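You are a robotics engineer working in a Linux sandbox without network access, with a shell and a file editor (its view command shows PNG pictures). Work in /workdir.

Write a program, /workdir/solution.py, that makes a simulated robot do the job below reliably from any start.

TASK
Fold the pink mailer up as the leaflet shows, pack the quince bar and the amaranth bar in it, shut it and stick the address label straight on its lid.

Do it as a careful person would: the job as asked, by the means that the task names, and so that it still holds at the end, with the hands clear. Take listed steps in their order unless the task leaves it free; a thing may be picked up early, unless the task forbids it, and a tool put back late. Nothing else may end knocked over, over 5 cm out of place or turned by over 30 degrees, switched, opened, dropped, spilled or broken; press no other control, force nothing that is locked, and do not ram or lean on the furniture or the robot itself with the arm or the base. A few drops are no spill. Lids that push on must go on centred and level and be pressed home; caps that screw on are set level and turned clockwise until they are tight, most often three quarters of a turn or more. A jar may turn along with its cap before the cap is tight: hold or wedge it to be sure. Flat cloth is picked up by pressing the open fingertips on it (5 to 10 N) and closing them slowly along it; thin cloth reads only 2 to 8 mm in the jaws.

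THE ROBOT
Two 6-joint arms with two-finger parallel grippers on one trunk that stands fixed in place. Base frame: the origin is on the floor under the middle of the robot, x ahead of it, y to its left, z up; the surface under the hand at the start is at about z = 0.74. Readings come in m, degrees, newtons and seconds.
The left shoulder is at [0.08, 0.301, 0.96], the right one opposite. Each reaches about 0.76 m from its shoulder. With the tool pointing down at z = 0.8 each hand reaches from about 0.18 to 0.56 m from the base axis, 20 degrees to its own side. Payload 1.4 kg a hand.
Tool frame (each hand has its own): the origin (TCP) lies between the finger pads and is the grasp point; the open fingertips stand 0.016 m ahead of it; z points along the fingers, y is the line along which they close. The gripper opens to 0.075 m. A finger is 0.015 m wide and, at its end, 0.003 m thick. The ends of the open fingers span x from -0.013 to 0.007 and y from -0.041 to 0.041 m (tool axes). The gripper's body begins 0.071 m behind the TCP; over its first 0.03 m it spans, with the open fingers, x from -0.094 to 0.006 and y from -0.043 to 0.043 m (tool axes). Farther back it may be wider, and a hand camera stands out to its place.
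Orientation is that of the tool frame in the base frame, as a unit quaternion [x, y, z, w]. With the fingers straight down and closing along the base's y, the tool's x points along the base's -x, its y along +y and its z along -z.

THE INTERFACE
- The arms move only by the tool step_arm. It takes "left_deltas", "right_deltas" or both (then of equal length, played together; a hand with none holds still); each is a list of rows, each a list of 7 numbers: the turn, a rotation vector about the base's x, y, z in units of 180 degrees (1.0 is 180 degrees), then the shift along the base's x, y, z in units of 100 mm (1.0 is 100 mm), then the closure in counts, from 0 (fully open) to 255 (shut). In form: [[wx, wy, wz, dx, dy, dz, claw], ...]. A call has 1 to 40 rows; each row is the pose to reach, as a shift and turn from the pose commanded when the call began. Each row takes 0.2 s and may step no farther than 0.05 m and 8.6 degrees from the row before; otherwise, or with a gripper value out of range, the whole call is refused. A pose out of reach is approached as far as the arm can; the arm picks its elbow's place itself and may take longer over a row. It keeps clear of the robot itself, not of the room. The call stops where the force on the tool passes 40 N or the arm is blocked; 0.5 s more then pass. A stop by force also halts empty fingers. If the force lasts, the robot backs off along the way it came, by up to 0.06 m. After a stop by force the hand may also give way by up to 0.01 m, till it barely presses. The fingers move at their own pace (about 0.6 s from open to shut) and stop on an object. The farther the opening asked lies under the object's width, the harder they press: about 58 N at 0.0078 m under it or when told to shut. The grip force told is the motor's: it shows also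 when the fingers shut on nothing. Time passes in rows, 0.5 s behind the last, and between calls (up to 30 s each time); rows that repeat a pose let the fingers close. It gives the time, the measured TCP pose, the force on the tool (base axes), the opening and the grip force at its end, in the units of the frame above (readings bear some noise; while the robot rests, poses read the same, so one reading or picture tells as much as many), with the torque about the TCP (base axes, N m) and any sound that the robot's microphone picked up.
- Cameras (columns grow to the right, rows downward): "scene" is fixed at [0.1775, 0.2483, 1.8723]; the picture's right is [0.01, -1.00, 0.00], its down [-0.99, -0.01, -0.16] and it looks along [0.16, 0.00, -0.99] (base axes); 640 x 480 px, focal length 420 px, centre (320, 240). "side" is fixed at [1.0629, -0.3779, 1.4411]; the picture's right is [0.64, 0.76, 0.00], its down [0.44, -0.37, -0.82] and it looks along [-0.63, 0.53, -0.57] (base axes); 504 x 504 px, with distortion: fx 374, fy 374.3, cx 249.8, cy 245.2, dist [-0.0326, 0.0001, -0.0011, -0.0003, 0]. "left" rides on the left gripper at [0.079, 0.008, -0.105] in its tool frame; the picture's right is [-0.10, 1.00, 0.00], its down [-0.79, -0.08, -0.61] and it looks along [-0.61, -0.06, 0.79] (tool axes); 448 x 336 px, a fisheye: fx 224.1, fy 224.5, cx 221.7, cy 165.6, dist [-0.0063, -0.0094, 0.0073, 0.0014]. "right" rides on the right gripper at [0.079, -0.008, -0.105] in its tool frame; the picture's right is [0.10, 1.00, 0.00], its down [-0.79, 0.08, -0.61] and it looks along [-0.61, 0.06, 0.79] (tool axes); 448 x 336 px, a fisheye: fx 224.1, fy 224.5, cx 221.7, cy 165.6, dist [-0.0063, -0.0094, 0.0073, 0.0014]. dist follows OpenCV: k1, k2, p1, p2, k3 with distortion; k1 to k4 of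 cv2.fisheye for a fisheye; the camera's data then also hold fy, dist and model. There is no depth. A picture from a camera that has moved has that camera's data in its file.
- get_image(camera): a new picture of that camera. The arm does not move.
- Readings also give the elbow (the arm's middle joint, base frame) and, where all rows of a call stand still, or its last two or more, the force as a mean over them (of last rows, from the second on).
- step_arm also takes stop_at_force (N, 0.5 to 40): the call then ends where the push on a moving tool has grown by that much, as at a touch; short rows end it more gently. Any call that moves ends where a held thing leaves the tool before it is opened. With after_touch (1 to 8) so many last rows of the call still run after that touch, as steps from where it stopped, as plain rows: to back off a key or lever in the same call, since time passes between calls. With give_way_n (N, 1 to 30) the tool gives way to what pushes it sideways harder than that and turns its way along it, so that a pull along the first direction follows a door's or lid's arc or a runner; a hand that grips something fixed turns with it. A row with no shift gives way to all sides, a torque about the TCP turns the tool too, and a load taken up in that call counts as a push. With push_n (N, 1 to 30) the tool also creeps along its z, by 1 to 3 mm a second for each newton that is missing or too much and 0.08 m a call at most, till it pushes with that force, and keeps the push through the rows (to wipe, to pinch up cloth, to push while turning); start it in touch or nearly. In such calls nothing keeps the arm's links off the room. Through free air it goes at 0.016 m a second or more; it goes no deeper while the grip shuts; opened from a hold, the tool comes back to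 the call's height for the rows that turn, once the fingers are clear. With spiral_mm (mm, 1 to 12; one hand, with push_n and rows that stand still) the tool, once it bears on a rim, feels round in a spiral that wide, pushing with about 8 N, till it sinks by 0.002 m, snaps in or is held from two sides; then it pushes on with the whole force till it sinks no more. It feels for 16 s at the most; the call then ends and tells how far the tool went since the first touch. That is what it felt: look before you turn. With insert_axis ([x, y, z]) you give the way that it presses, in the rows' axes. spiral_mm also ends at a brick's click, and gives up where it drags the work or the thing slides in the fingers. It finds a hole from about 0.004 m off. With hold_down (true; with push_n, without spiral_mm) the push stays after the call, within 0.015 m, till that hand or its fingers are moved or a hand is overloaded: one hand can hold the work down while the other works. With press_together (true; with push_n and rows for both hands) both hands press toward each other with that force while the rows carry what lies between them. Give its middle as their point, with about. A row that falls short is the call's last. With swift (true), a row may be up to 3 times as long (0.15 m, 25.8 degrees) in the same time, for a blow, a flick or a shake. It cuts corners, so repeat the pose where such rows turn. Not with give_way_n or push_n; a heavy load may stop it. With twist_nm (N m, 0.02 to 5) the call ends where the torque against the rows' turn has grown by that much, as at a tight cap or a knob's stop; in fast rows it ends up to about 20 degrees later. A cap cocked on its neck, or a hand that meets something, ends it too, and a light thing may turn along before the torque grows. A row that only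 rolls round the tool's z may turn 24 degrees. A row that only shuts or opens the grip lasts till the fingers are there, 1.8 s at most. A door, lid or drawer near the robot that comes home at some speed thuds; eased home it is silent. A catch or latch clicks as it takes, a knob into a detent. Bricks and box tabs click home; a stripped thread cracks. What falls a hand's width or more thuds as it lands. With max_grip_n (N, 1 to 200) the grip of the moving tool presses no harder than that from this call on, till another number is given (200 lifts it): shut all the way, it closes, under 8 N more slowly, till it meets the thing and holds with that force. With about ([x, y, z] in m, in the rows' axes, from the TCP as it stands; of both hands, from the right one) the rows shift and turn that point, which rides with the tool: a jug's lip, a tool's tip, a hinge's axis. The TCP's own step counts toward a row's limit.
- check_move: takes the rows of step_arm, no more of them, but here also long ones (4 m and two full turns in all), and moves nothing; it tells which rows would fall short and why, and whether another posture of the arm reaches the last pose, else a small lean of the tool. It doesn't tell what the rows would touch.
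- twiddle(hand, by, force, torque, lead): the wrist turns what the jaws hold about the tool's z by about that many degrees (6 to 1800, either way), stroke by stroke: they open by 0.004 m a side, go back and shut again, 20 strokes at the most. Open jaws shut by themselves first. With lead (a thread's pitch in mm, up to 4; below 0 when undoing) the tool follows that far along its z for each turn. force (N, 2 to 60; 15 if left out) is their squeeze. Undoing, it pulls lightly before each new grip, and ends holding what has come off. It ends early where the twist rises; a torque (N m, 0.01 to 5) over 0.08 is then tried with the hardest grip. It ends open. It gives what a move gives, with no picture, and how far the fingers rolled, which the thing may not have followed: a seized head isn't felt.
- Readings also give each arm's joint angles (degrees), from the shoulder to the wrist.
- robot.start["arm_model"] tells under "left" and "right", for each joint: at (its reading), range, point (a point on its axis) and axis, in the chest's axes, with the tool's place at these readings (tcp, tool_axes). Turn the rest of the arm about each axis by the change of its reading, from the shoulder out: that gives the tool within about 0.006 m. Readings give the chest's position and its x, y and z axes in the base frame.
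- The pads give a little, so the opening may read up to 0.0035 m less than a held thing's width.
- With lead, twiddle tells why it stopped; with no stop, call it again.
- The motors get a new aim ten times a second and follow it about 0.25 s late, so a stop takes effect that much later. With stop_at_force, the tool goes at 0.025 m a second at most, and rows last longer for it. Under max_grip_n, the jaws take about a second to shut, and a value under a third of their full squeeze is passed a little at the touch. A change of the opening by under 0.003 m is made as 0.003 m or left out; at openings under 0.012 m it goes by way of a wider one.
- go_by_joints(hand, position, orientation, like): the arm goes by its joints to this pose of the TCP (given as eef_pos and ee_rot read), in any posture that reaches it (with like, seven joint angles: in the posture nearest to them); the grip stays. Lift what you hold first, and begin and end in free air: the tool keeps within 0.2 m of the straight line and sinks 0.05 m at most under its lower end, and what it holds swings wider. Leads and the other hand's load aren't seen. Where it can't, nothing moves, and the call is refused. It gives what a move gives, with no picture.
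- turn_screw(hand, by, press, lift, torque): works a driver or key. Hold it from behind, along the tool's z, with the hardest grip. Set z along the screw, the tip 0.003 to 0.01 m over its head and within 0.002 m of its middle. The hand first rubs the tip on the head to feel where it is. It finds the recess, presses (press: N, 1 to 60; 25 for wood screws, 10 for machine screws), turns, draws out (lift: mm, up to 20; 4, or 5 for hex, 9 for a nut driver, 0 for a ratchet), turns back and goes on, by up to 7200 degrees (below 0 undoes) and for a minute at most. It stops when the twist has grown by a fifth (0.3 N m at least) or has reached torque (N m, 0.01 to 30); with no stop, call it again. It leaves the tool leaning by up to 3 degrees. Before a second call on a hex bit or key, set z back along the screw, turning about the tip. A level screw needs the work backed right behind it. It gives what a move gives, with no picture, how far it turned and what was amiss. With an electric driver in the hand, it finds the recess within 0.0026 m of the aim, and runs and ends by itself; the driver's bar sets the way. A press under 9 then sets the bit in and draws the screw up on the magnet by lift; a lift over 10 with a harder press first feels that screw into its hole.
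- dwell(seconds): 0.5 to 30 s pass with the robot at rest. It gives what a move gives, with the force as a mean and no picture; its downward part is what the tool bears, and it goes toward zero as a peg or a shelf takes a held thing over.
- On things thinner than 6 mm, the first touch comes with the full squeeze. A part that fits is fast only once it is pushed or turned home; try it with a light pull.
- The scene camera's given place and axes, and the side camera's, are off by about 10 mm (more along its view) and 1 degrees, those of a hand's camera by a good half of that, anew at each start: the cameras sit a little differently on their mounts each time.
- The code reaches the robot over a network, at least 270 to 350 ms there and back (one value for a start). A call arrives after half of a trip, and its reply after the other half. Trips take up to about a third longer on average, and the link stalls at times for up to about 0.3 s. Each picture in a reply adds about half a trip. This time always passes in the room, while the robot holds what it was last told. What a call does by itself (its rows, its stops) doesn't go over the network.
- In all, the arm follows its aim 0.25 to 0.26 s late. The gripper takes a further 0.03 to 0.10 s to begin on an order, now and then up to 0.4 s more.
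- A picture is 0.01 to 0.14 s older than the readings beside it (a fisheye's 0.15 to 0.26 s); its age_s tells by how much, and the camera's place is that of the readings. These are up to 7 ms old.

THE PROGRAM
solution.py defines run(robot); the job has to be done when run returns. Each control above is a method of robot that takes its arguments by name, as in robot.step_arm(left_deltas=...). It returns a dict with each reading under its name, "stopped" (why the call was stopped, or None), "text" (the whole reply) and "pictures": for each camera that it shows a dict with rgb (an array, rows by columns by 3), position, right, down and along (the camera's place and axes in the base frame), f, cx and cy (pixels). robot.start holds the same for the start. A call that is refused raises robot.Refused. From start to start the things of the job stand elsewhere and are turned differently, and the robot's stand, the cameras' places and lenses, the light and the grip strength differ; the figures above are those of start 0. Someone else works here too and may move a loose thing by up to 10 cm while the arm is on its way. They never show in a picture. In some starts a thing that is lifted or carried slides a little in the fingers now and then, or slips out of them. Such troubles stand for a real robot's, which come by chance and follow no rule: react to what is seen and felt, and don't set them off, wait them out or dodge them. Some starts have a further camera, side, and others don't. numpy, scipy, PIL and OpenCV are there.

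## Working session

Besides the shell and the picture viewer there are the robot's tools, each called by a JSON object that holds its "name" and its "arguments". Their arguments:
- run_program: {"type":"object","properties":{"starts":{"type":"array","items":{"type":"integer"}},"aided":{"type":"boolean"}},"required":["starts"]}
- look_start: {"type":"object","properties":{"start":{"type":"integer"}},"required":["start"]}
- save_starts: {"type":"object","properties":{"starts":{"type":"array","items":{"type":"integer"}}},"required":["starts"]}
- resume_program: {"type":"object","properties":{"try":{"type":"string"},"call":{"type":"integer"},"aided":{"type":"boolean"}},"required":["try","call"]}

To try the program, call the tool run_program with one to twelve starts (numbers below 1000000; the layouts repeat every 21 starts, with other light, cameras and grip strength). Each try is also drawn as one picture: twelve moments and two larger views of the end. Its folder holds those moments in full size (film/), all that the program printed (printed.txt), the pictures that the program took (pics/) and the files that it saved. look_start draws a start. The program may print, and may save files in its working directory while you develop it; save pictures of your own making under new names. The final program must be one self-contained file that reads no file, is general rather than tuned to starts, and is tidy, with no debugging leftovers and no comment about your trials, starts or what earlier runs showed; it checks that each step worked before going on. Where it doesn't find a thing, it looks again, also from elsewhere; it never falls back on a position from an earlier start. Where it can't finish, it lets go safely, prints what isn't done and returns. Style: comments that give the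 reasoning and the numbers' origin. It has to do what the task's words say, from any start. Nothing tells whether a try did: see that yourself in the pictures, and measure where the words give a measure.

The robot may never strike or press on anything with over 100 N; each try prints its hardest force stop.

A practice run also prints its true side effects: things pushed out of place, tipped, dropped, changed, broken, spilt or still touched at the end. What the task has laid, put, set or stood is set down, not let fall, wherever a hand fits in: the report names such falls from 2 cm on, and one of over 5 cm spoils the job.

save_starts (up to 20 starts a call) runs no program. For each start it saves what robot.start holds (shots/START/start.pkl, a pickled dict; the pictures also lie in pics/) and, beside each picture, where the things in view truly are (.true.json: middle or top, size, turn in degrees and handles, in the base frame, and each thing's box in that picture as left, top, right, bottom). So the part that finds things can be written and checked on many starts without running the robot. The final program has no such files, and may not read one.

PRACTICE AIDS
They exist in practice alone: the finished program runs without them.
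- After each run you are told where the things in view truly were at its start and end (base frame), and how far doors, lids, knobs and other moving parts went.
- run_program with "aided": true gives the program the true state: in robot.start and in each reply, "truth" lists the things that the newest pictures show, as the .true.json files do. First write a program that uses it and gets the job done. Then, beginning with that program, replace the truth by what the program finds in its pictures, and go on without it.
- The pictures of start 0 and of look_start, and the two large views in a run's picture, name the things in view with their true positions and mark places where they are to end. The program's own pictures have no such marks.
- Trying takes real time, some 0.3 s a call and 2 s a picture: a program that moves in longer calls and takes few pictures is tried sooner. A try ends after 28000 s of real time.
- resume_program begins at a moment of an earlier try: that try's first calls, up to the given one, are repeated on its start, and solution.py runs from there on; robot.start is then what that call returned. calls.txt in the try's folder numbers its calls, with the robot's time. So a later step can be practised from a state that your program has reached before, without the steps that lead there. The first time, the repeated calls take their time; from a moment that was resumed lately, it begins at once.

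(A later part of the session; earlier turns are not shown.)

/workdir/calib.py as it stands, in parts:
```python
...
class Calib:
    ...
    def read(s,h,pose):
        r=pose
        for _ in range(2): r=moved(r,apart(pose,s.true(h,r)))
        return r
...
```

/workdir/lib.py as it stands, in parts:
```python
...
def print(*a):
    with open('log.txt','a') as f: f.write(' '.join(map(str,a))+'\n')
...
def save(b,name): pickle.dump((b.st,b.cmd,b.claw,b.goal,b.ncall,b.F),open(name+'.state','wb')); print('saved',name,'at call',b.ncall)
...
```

View /workdir/runs/147_start405945/film.png

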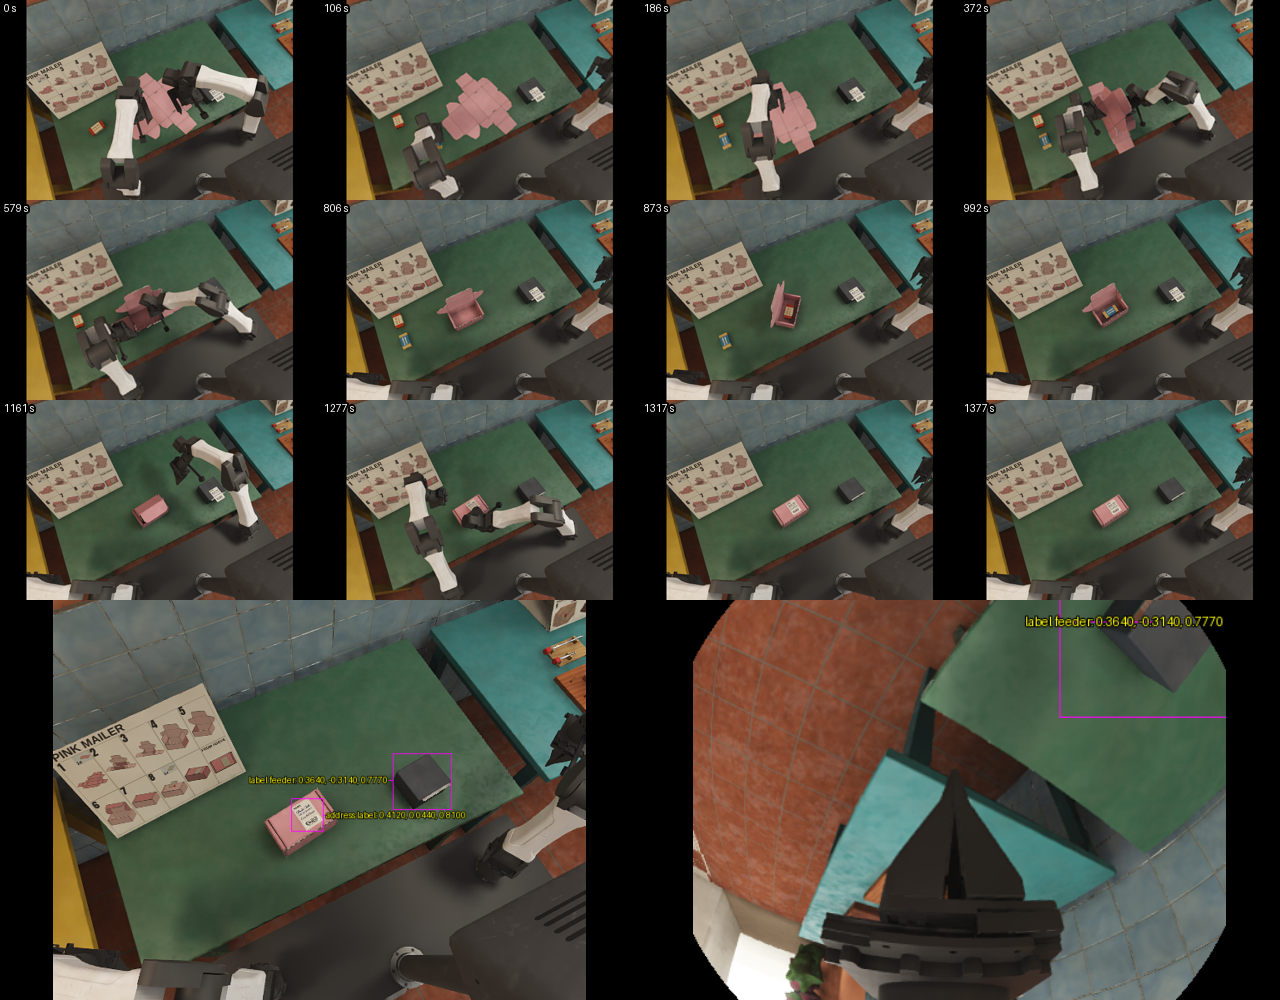

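```bash
cd /workdir; python3 - <<'E'
from PIL import Image, ImageDraw
import glob
rows=[]
for s in (116113,328578):
    fs=sorted(glob.glob(f'runs/147_start{s}/film/*.png'))
    rows.append([fs[i] for i in (6,7,11)])
W,H=560,420
m=Image.new('RGB',(3*W,2*H))
for r,fs in enumerate(rows):
    for c,f in enumerate(fs):
        im=Image.open(f).convert('RGB').resize((W,H))
        ImageDraw.Draw(im).text((4,4),f.split('start')[1],fill='yellow')
        m.paste(im,(c*W,r*H))
m.save('tmp/m.png')
E
for s in 586463 150447; do echo == $s; ls runs/147_start$s/pics/*.png | xargs -n1 basename | tail -26 | tr '\n' ' '; echo; tail -95 runs/147_start$s/calls.txt | head -60 | cut -c1-170; done
```

```text
== 586463
446_left.png 448_scene.png 450_right.png 451_scene.png 462_right.png 463_scene.png 479_right.png 480_scene.png 500_right.png 501_scene.png 503_scene.png 504_scene.png 506_left.png 509_right.png 515_right.png 522_scene.png 523_scene.png 525_left.png 528_right.png 534_right.png 538_scene.png 540_scene.png 557_scene.png 558_scene.png 560_right.png 561_scene.png 
430 1225.0 s step_arm
431 1226.6 s step_arm
432 1228.2 s step_arm
433 1229.9 s step_arm
434 1231.5 s step_arm
435 1239.4 s dwell
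436 1241.6 s step_arm
437 1244.2 s step_arm
438 1247.1 s step_arm
439 1252.6 s step_arm
440 1254.5 s step_arm
441 1254.8 s get_image
442 1255.3 s get_image
443 1259.0 s step_arm
444 1261.4 s step_arm
445 1268.5 s step_arm
446 1270.6 s step_arm
447 1271.8 s step_arm
448 1273.5 s step_arm
449 1274.9 s step_arm
450 1276.4 s step_arm
451 1278.4 s step_arm
452 1280.7 s step_arm
453 1282.9 s step_arm
454 1286.8 s step_arm
455 1288.8 s step_arm
456 1301.7 s dwell
457 1303.5 s step_arm
458 1306.2 s step_arm
459 1309.0 s step_arm
460 1314.4 s step_arm
461 1316.2 s step_arm
462 1316.6 s get_image
463 1317.1 s get_image
464 1322.5 s step_arm
465 1322.8 s get_image
466 1324.0 s get_image
467 1329.3 s step_arm
468 1329.6 s get_image
469 1333.7 s step_arm
470 1340.7 s step_arm
471 1341.0 s get_image
472 1343.1 s step_arm
473 1344.7 s step_arm
474 1349.6 s step_arm
475 1351.0 s step_arm
476 1355.5 s step_arm
477 1355.8 s get_image
478 1357.7 s step_arm
479 1358.8 s step_arm
480 1360.3 s step_arm
481 1366.2 s step_arm
482 1367.2 s go_by_joints
483 1368.2 s go_by_joints
484 1368.6 s get_image
485 1369.5 s get_image
486 1374.0 s step_arm
487 1374.3 s get_image
488 1378.4 s step_arm
489 1385.2 s step_arm
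== 150447
453_right.png 454_scene.png 465_right.png 466_scene.png 482_right.png 483_scene.png 503_right.png 504_scene.png 506_scene.png 507_scene.png 509_left.png 512_right.png 514_right.png 520_right.png 527_scene.png 528_scene.png 530_left.png 533_right.png 539_right.png 543_scene.png 545_scene.png 547_scene.png 564_scene.png 565_scene.png 567_right.png 568_scene.png 
436 1188.5 s step_arm
437 1196.3 s dwell
438 1198.6 s step_arm
439 1201.2 s step_arm
440 1204.0 s step_arm
441 1209.6 s step_arm
442 1211.4 s step_arm
443 1211.7 s get_image
444 1212.2 s get_image
445 1216.3 s step_arm
446 1218.9 s step_arm
447 1226.0 s step_arm
448 1228.1 s step_arm
449 1229.3 s step_arm
450 1230.7 s step_arm
451 1232.3 s step_arm
452 1233.7 s step_arm
453 1235.7 s step_arm
454 1238.0 s step_arm
455 1240.3 s step_arm
456 1244.1 s step_arm
457 1246.1 s step_arm
458 1258.9 s dwell
459 1260.7 s step_arm
460 1263.4 s step_arm
461 1266.2 s step_arm
462 1271.5 s step_arm
463 1273.3 s step_arm
464 1273.7 s get_image
465 1274.1 s get_image
466 1279.3 s step_arm
467 1279.6 s get_image
468 1280.4 s get_image
469 1285.5 s step_arm
470 1285.8 s get_image
471 1289.8 s step_arm
472 1296.4 s step_arm
473 1296.7 s get_image
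474 1298.2 s step_arm
475 1298.5 s get_image
476 1300.4 s step_arm
477 1302.0 s step_arm
478 1307.8 s step_arm
479 1309.2 s step_arm
480 1313.7 s step_arm
481 1314.0 s get_image
482 1315.7 s step_arm
483 1316.7 s step_arm
484 1318.2 s step_arm
485 1323.9 s step_arm
486 1324.9 s go_by_joints
487 1326.0 s go_by_joints
488 1326.2 s get_image
489 1327.2 s get_image
490 1331.7 s step_arm
491 1332.0 s get_image
492 1336.0 s step_arm
493 1342.8 s step_arm
494 1343.1 s get_image
495 1345.0 s step_arm
```

View /workdir/tmp/m.png

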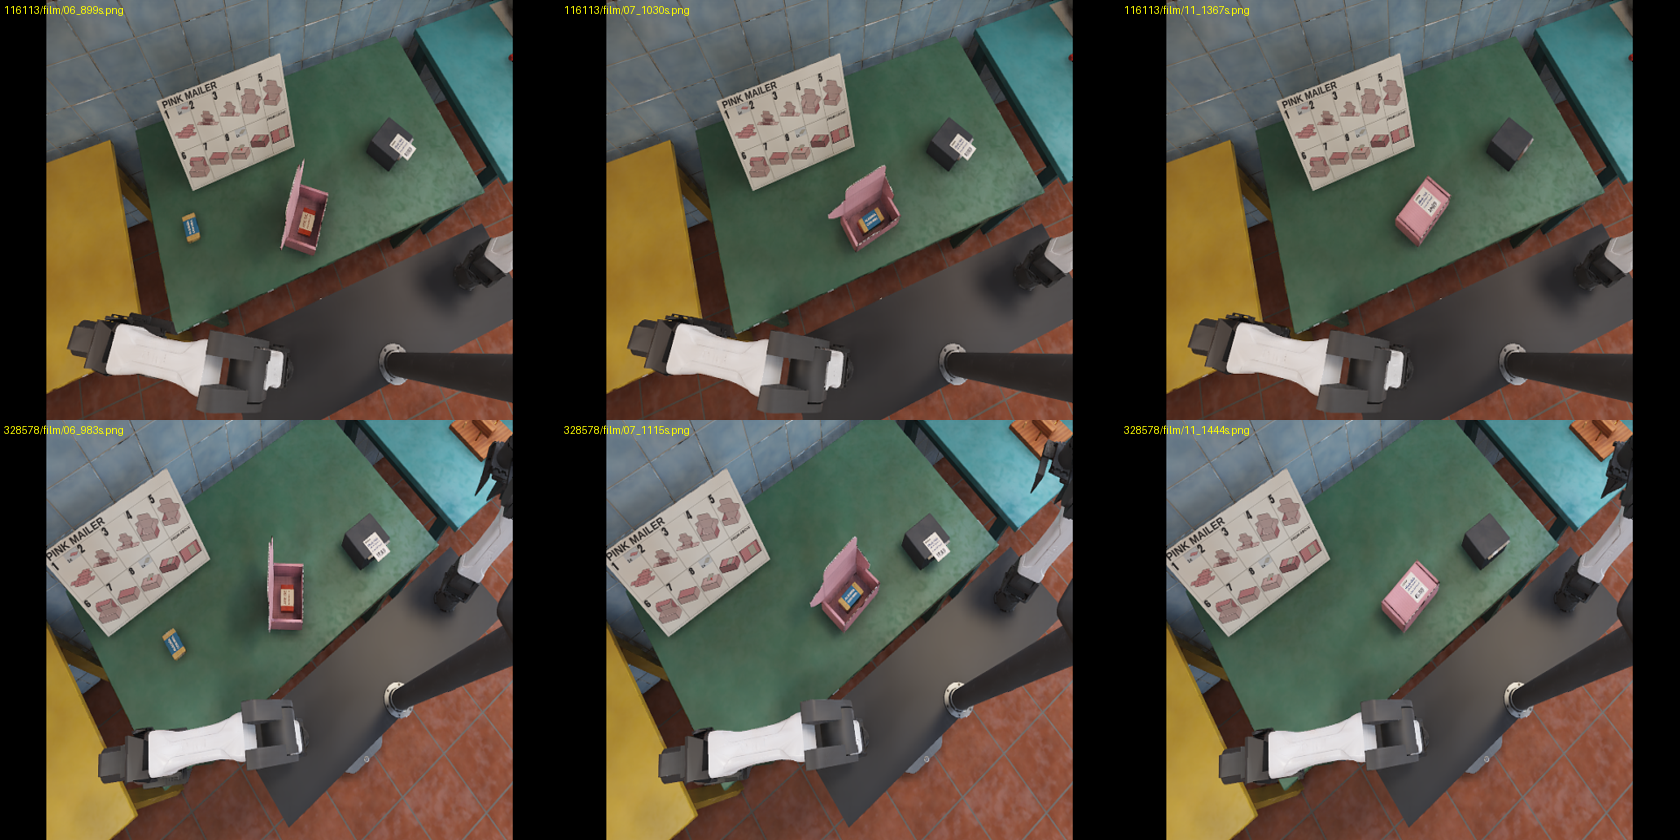

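```bash
cd /workdir; python3 - <<'E'
from PIL import Image, ImageDraw
rows=[[f'runs/147_start586463/pics/{n}_right.png' for n in (509,515,528,534)],[f'runs/147_start150447/pics/{n}_right.png' for n in (514,520,533,539)]]
W,H=448,336
m=Image.new('RGB',(4*W,2*H))
for r,fs in enumerate(rows):
    for c,f in enumerate(fs):
        im=Image.open(f).convert('RGB').resize((W,H))
        ImageDraw.Draw(im).text((4,4),f.split('start')[1],fill='yellow')
        m.paste(im,(c*W,r*H))
m.save('tmp/m.png')
E
grep -l "stayed on the feeder" runs/*/printed.txt; sed -n 1835,1873p solution.py
```

```text
runs/112_start31/printed.txt
runs/113_start31/printed.txt
runs/121_start31/printed.txt
runs/123_start102/printed.txt
runs/147_start150447/printed.txt
runs/147_start586463/printed.txt
        """The lower finger 17 mm under the label's free end, with that end bent up by `bend` degrees.

        The end stands out 24 mm over the feeder, and bends just behind its edge: at a third of the label.
        """
        into = toward(label.yaw)
        axes = lean(label.yaw, 90 - pitch, label.yaw + 90 * camera_side)
        upward = into * cos_sin(pitch)[1] + Z * cos_sin(pitch)[0]
        end = -13.3 * into + 26.7 * (Z * cos_sin(bend)[1] - into * cos_sin(bend)[0])
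        tip = end + 17 * axes[:, 2] + gap / 2 * upward + shift
        return Aim(np.array([label.x, label.y, FEEDER_TOP]) + tip / 1000, axes, gap)

    @staticmethod
    def label_gap(pitch):
        """With the lower fingertip 14 mm under the feeder's top, the upper one passes 18 mm over it."""
        return min(32 / cos_sin(pitch)[0], OPEN)

    def label_grip(self, label):
        """The flattest pitch of the fingers that the arm allows, and the side for the camera.

        Over 75 degrees, the upper finger would land on the feeder. The camera is better on the right,
        where the box need not be turned for it.
        """
        behind = -22 * toward(label.yaw)
        for pitch, side in sorted(itertools.product(range(40, 76, 5), (-1, 1)), key=lambda grip: grip[0] + 7 * grip[1]):
            aims = [self.label_aim(label, pitch, side, 0, self.label_gap(pitch), behind + up * Z) for up in (-4, 30, 70)]
            aims.append(self.label_aim(label, pitch, side, pitch, 0, -8 * toward(label.yaw)))
            if all(self.reachable(RIGHT, *aim[:2], 5) for aim in aims):
                return pitch, side
        raise Trouble('the label lies out of reach')

    def turn_box(self):
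        """Turns the shut box some 25 degrees to the left, with a push at the front wall's right end."""
        axes = self.tilted(120, 25, 300)
        self.go(RIGHT, *self.swing(RIGHT, self.to(75, -80, 110, axes, 0)), self.to(75, -72, 25), speed=0.2)
        self.go(RIGHT, self.to(77, -50, 25), self.to(86, -8, 25), self.to(95, -30, 25), self.to(110, -50, 110), speed=0.05)
        self.park()
        self.box['yaw'] += 22
        self.look()
```

View /workdir/tmp/m.png

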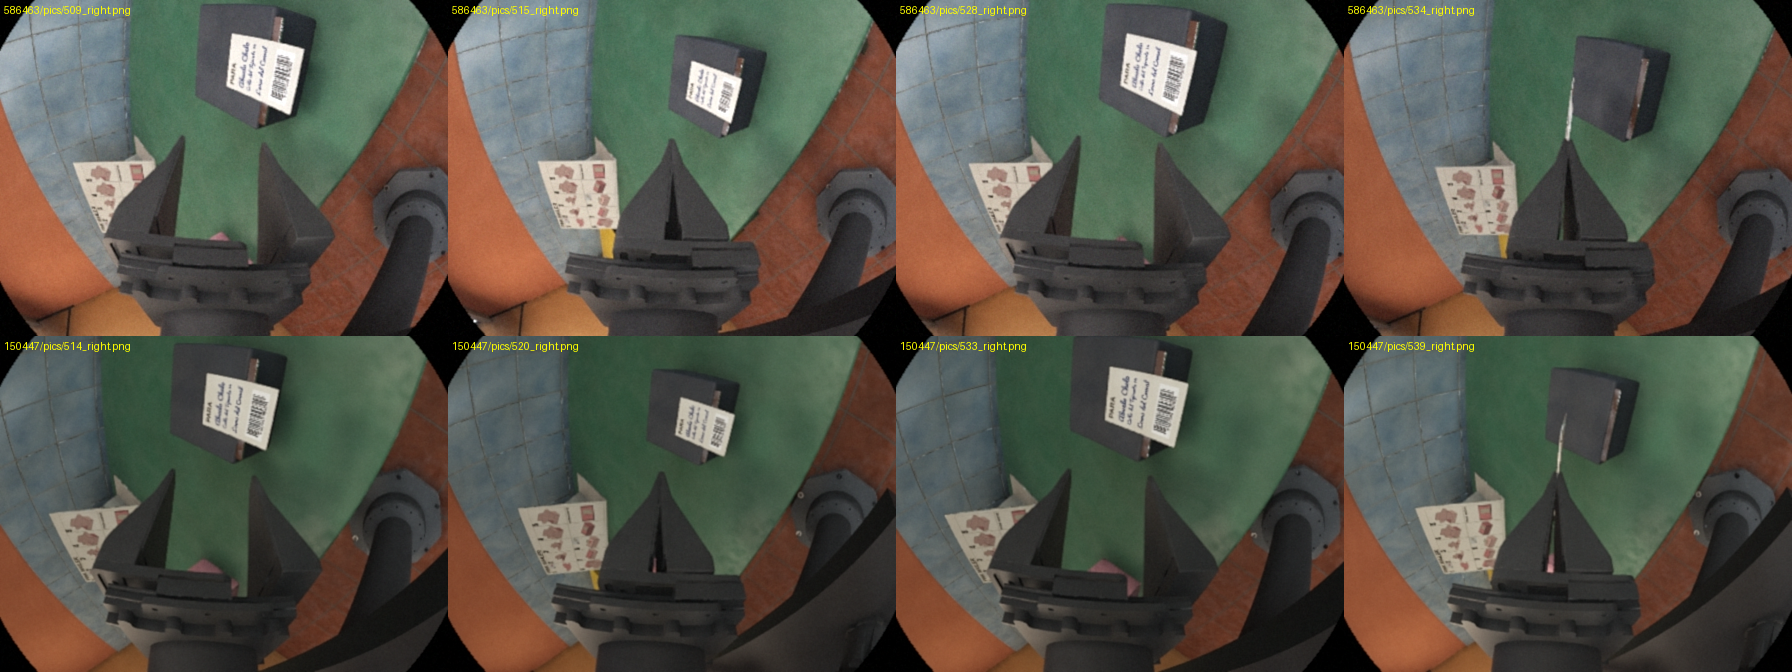

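```bash
cd /workdir; cmp solution.py runs/147_start192320/solution.py && echo "identical to the tested file"; grep -nE "^\s*(import|from) " solution.py; echo ---; grep -nE "open\(|pickle|json|truth|imwrite|\.save\(|np\.load|debug|TODO|XXX|os\.|sys\." solution.py; echo ---; grep -niE "\b(trial|trials|tried|run[s]? [0-9]|start [0-9]|starts|earlier|practice|aided|layout)\b" solution.py; echo ---; grep -n "print(" solution.py; echo ---; awk 'length>125' solution.py | wc -l; python3 - <<'E'
import ast,re
src=open('/workdir/solution.py').read()
t=ast.parse(src)
names=[n.name for n in ast.walk(t) if isinstance(n,(ast.FunctionDef,ast.ClassDef))]
for n in t.body:
    if isinstance(n,ast.Assign):
        names+= [x.id for tg in n.targets for x in ast.walk(tg) if isinstance(x,ast.Name)]
    if isinstance(n,(ast.Import,ast.ImportFrom)):
        names+=[(a.asname or a.name).split('.')[0] for a in n.names]
print('unused:',[n for n in names if len(re.findall(r'\b'+n+r'\b',src))<2])
E
sed -n 1,30p solution.py
```

```text
identical to the tested file
12:import itertools
13:from collections import namedtuple
14:from contextlib import suppress
15:from functools import cache, partial
17:import cv2
18:import numpy as np
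19:from scipy.spatial.transform import Rotation
---
---
1037:    """The steps. Each begins with the hands parked and a fresh look, so that it can be tried again."""
---
1051:                print(f'Trouble while trying to {name}: {trouble}')
1057:                    print(f'Trouble while backing off: {trouble}')
1959:                    print(f'The label sticks {askew:.0f} degrees askew.')
1984:            print('Not done: ' + '; '.join(name for name, _ in steps[number:]))
1986:    print('The mailer is folded, packed, shut and labelled.')
---
0
unused: []
"""Folds the pink mailer, packs the two bars, shuts the lid and sticks the label on it.

The arms are soft and read a few degrees wrong, while the folds need 2 to 3 mm. So the program first
calibrates hands and cameras on the flat blank, whose outline is known. It then brings the mailer to
one station for each stage, where both hands have room, and works in the mailer's own frame. Card
springs back to about 0.6 of the angle that it was held at, so each fold is taken to about 150
degrees and held there to make it stand near 90.

Places in the base frame are in metres, places on the mailer and jaw gaps in mm, angles in degrees.
A pose is a pair (position, matrix of axes).
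"""
import itertools
from collections import namedtuple
from contextlib import suppress
from functools import cache, partial

import cv2
import numpy as np
from scipy.spatial.transform import Rotation

X, Y, Z = np.eye(3)
ZERO = np.zeros(3)
TABLE = 0.74
LEFT, RIGHT = HANDS = 'left', 'right'
SIGN = {LEFT: -1, RIGHT: 1}                 # the side of the mailer that a hand works on
OTHER = {LEFT: RIGHT, RIGHT: LEFT}


class Trouble(Exception):
    """A move was stopped, or a check found that a step has not worked."""
```

```bash
cd /workdir; grep -n "rake_in" -B3 -A6 solution.py | head -50; cat runs/146_*/printed.txt runs/147_*/printed.txt | sort | uniq -c
```

```text
1094-                return axes
1095-        return None
1096-
1097:    def rake_in(self, bar):
1098-        """Draws a bar that lies beyond the grip's reach 8 cm nearer, with the shut fingers behind it."""
1099-        out = heading(LEFT, np.array(bar[:2]))
1100-        behind = np.array([bar.x, bar.y, TABLE + 0.01]) + 0.062 * toward(out)
1101-        axes = next((axes for axes in (lean(out, tilt, out + 180) for tilt in range(20, 60, 5))
1102-                     if self.reachable(LEFT, behind + 0.04 * Z, axes, 3)), None)
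1103-        if axes is None:
--
1158-            if self.lies_aside(bar, limit):
1159-                return bar
1160-            if self.bar_grip(bar, False) is None:
1161:                self.rake_in(bar)
1162-                continue
1163-            others = [self.find_bar(other) for other in BARS if other != name and other not in self.packed]
1164-            bar = self.take_bar(name, bar, False)
1165-            place, axes = self.free_place(bar, self.aim[LEFT], others)[:2]
1166-            # 32 mm clears the other bar, and is no height to fall from.
1167-            self.go(LEFT, self.shifted(LEFT, 0.032 * Z), speed=0.06)
     15 The mailer is folded, packed, shut and labelled.
      1 Trouble while trying to pack the amaranth bar: the amaranth bar does not lie between the fingers
      2 Trouble while trying to pack the quince bar: the quince bar does not lie between the fingers
      1 Trouble while trying to set the bars aside: stopped in row 3 (left hand): the held thing left the tool; the commanded pose is now the measured one
      2 Trouble while trying to stick the label on: the label has stayed on the feeder
```

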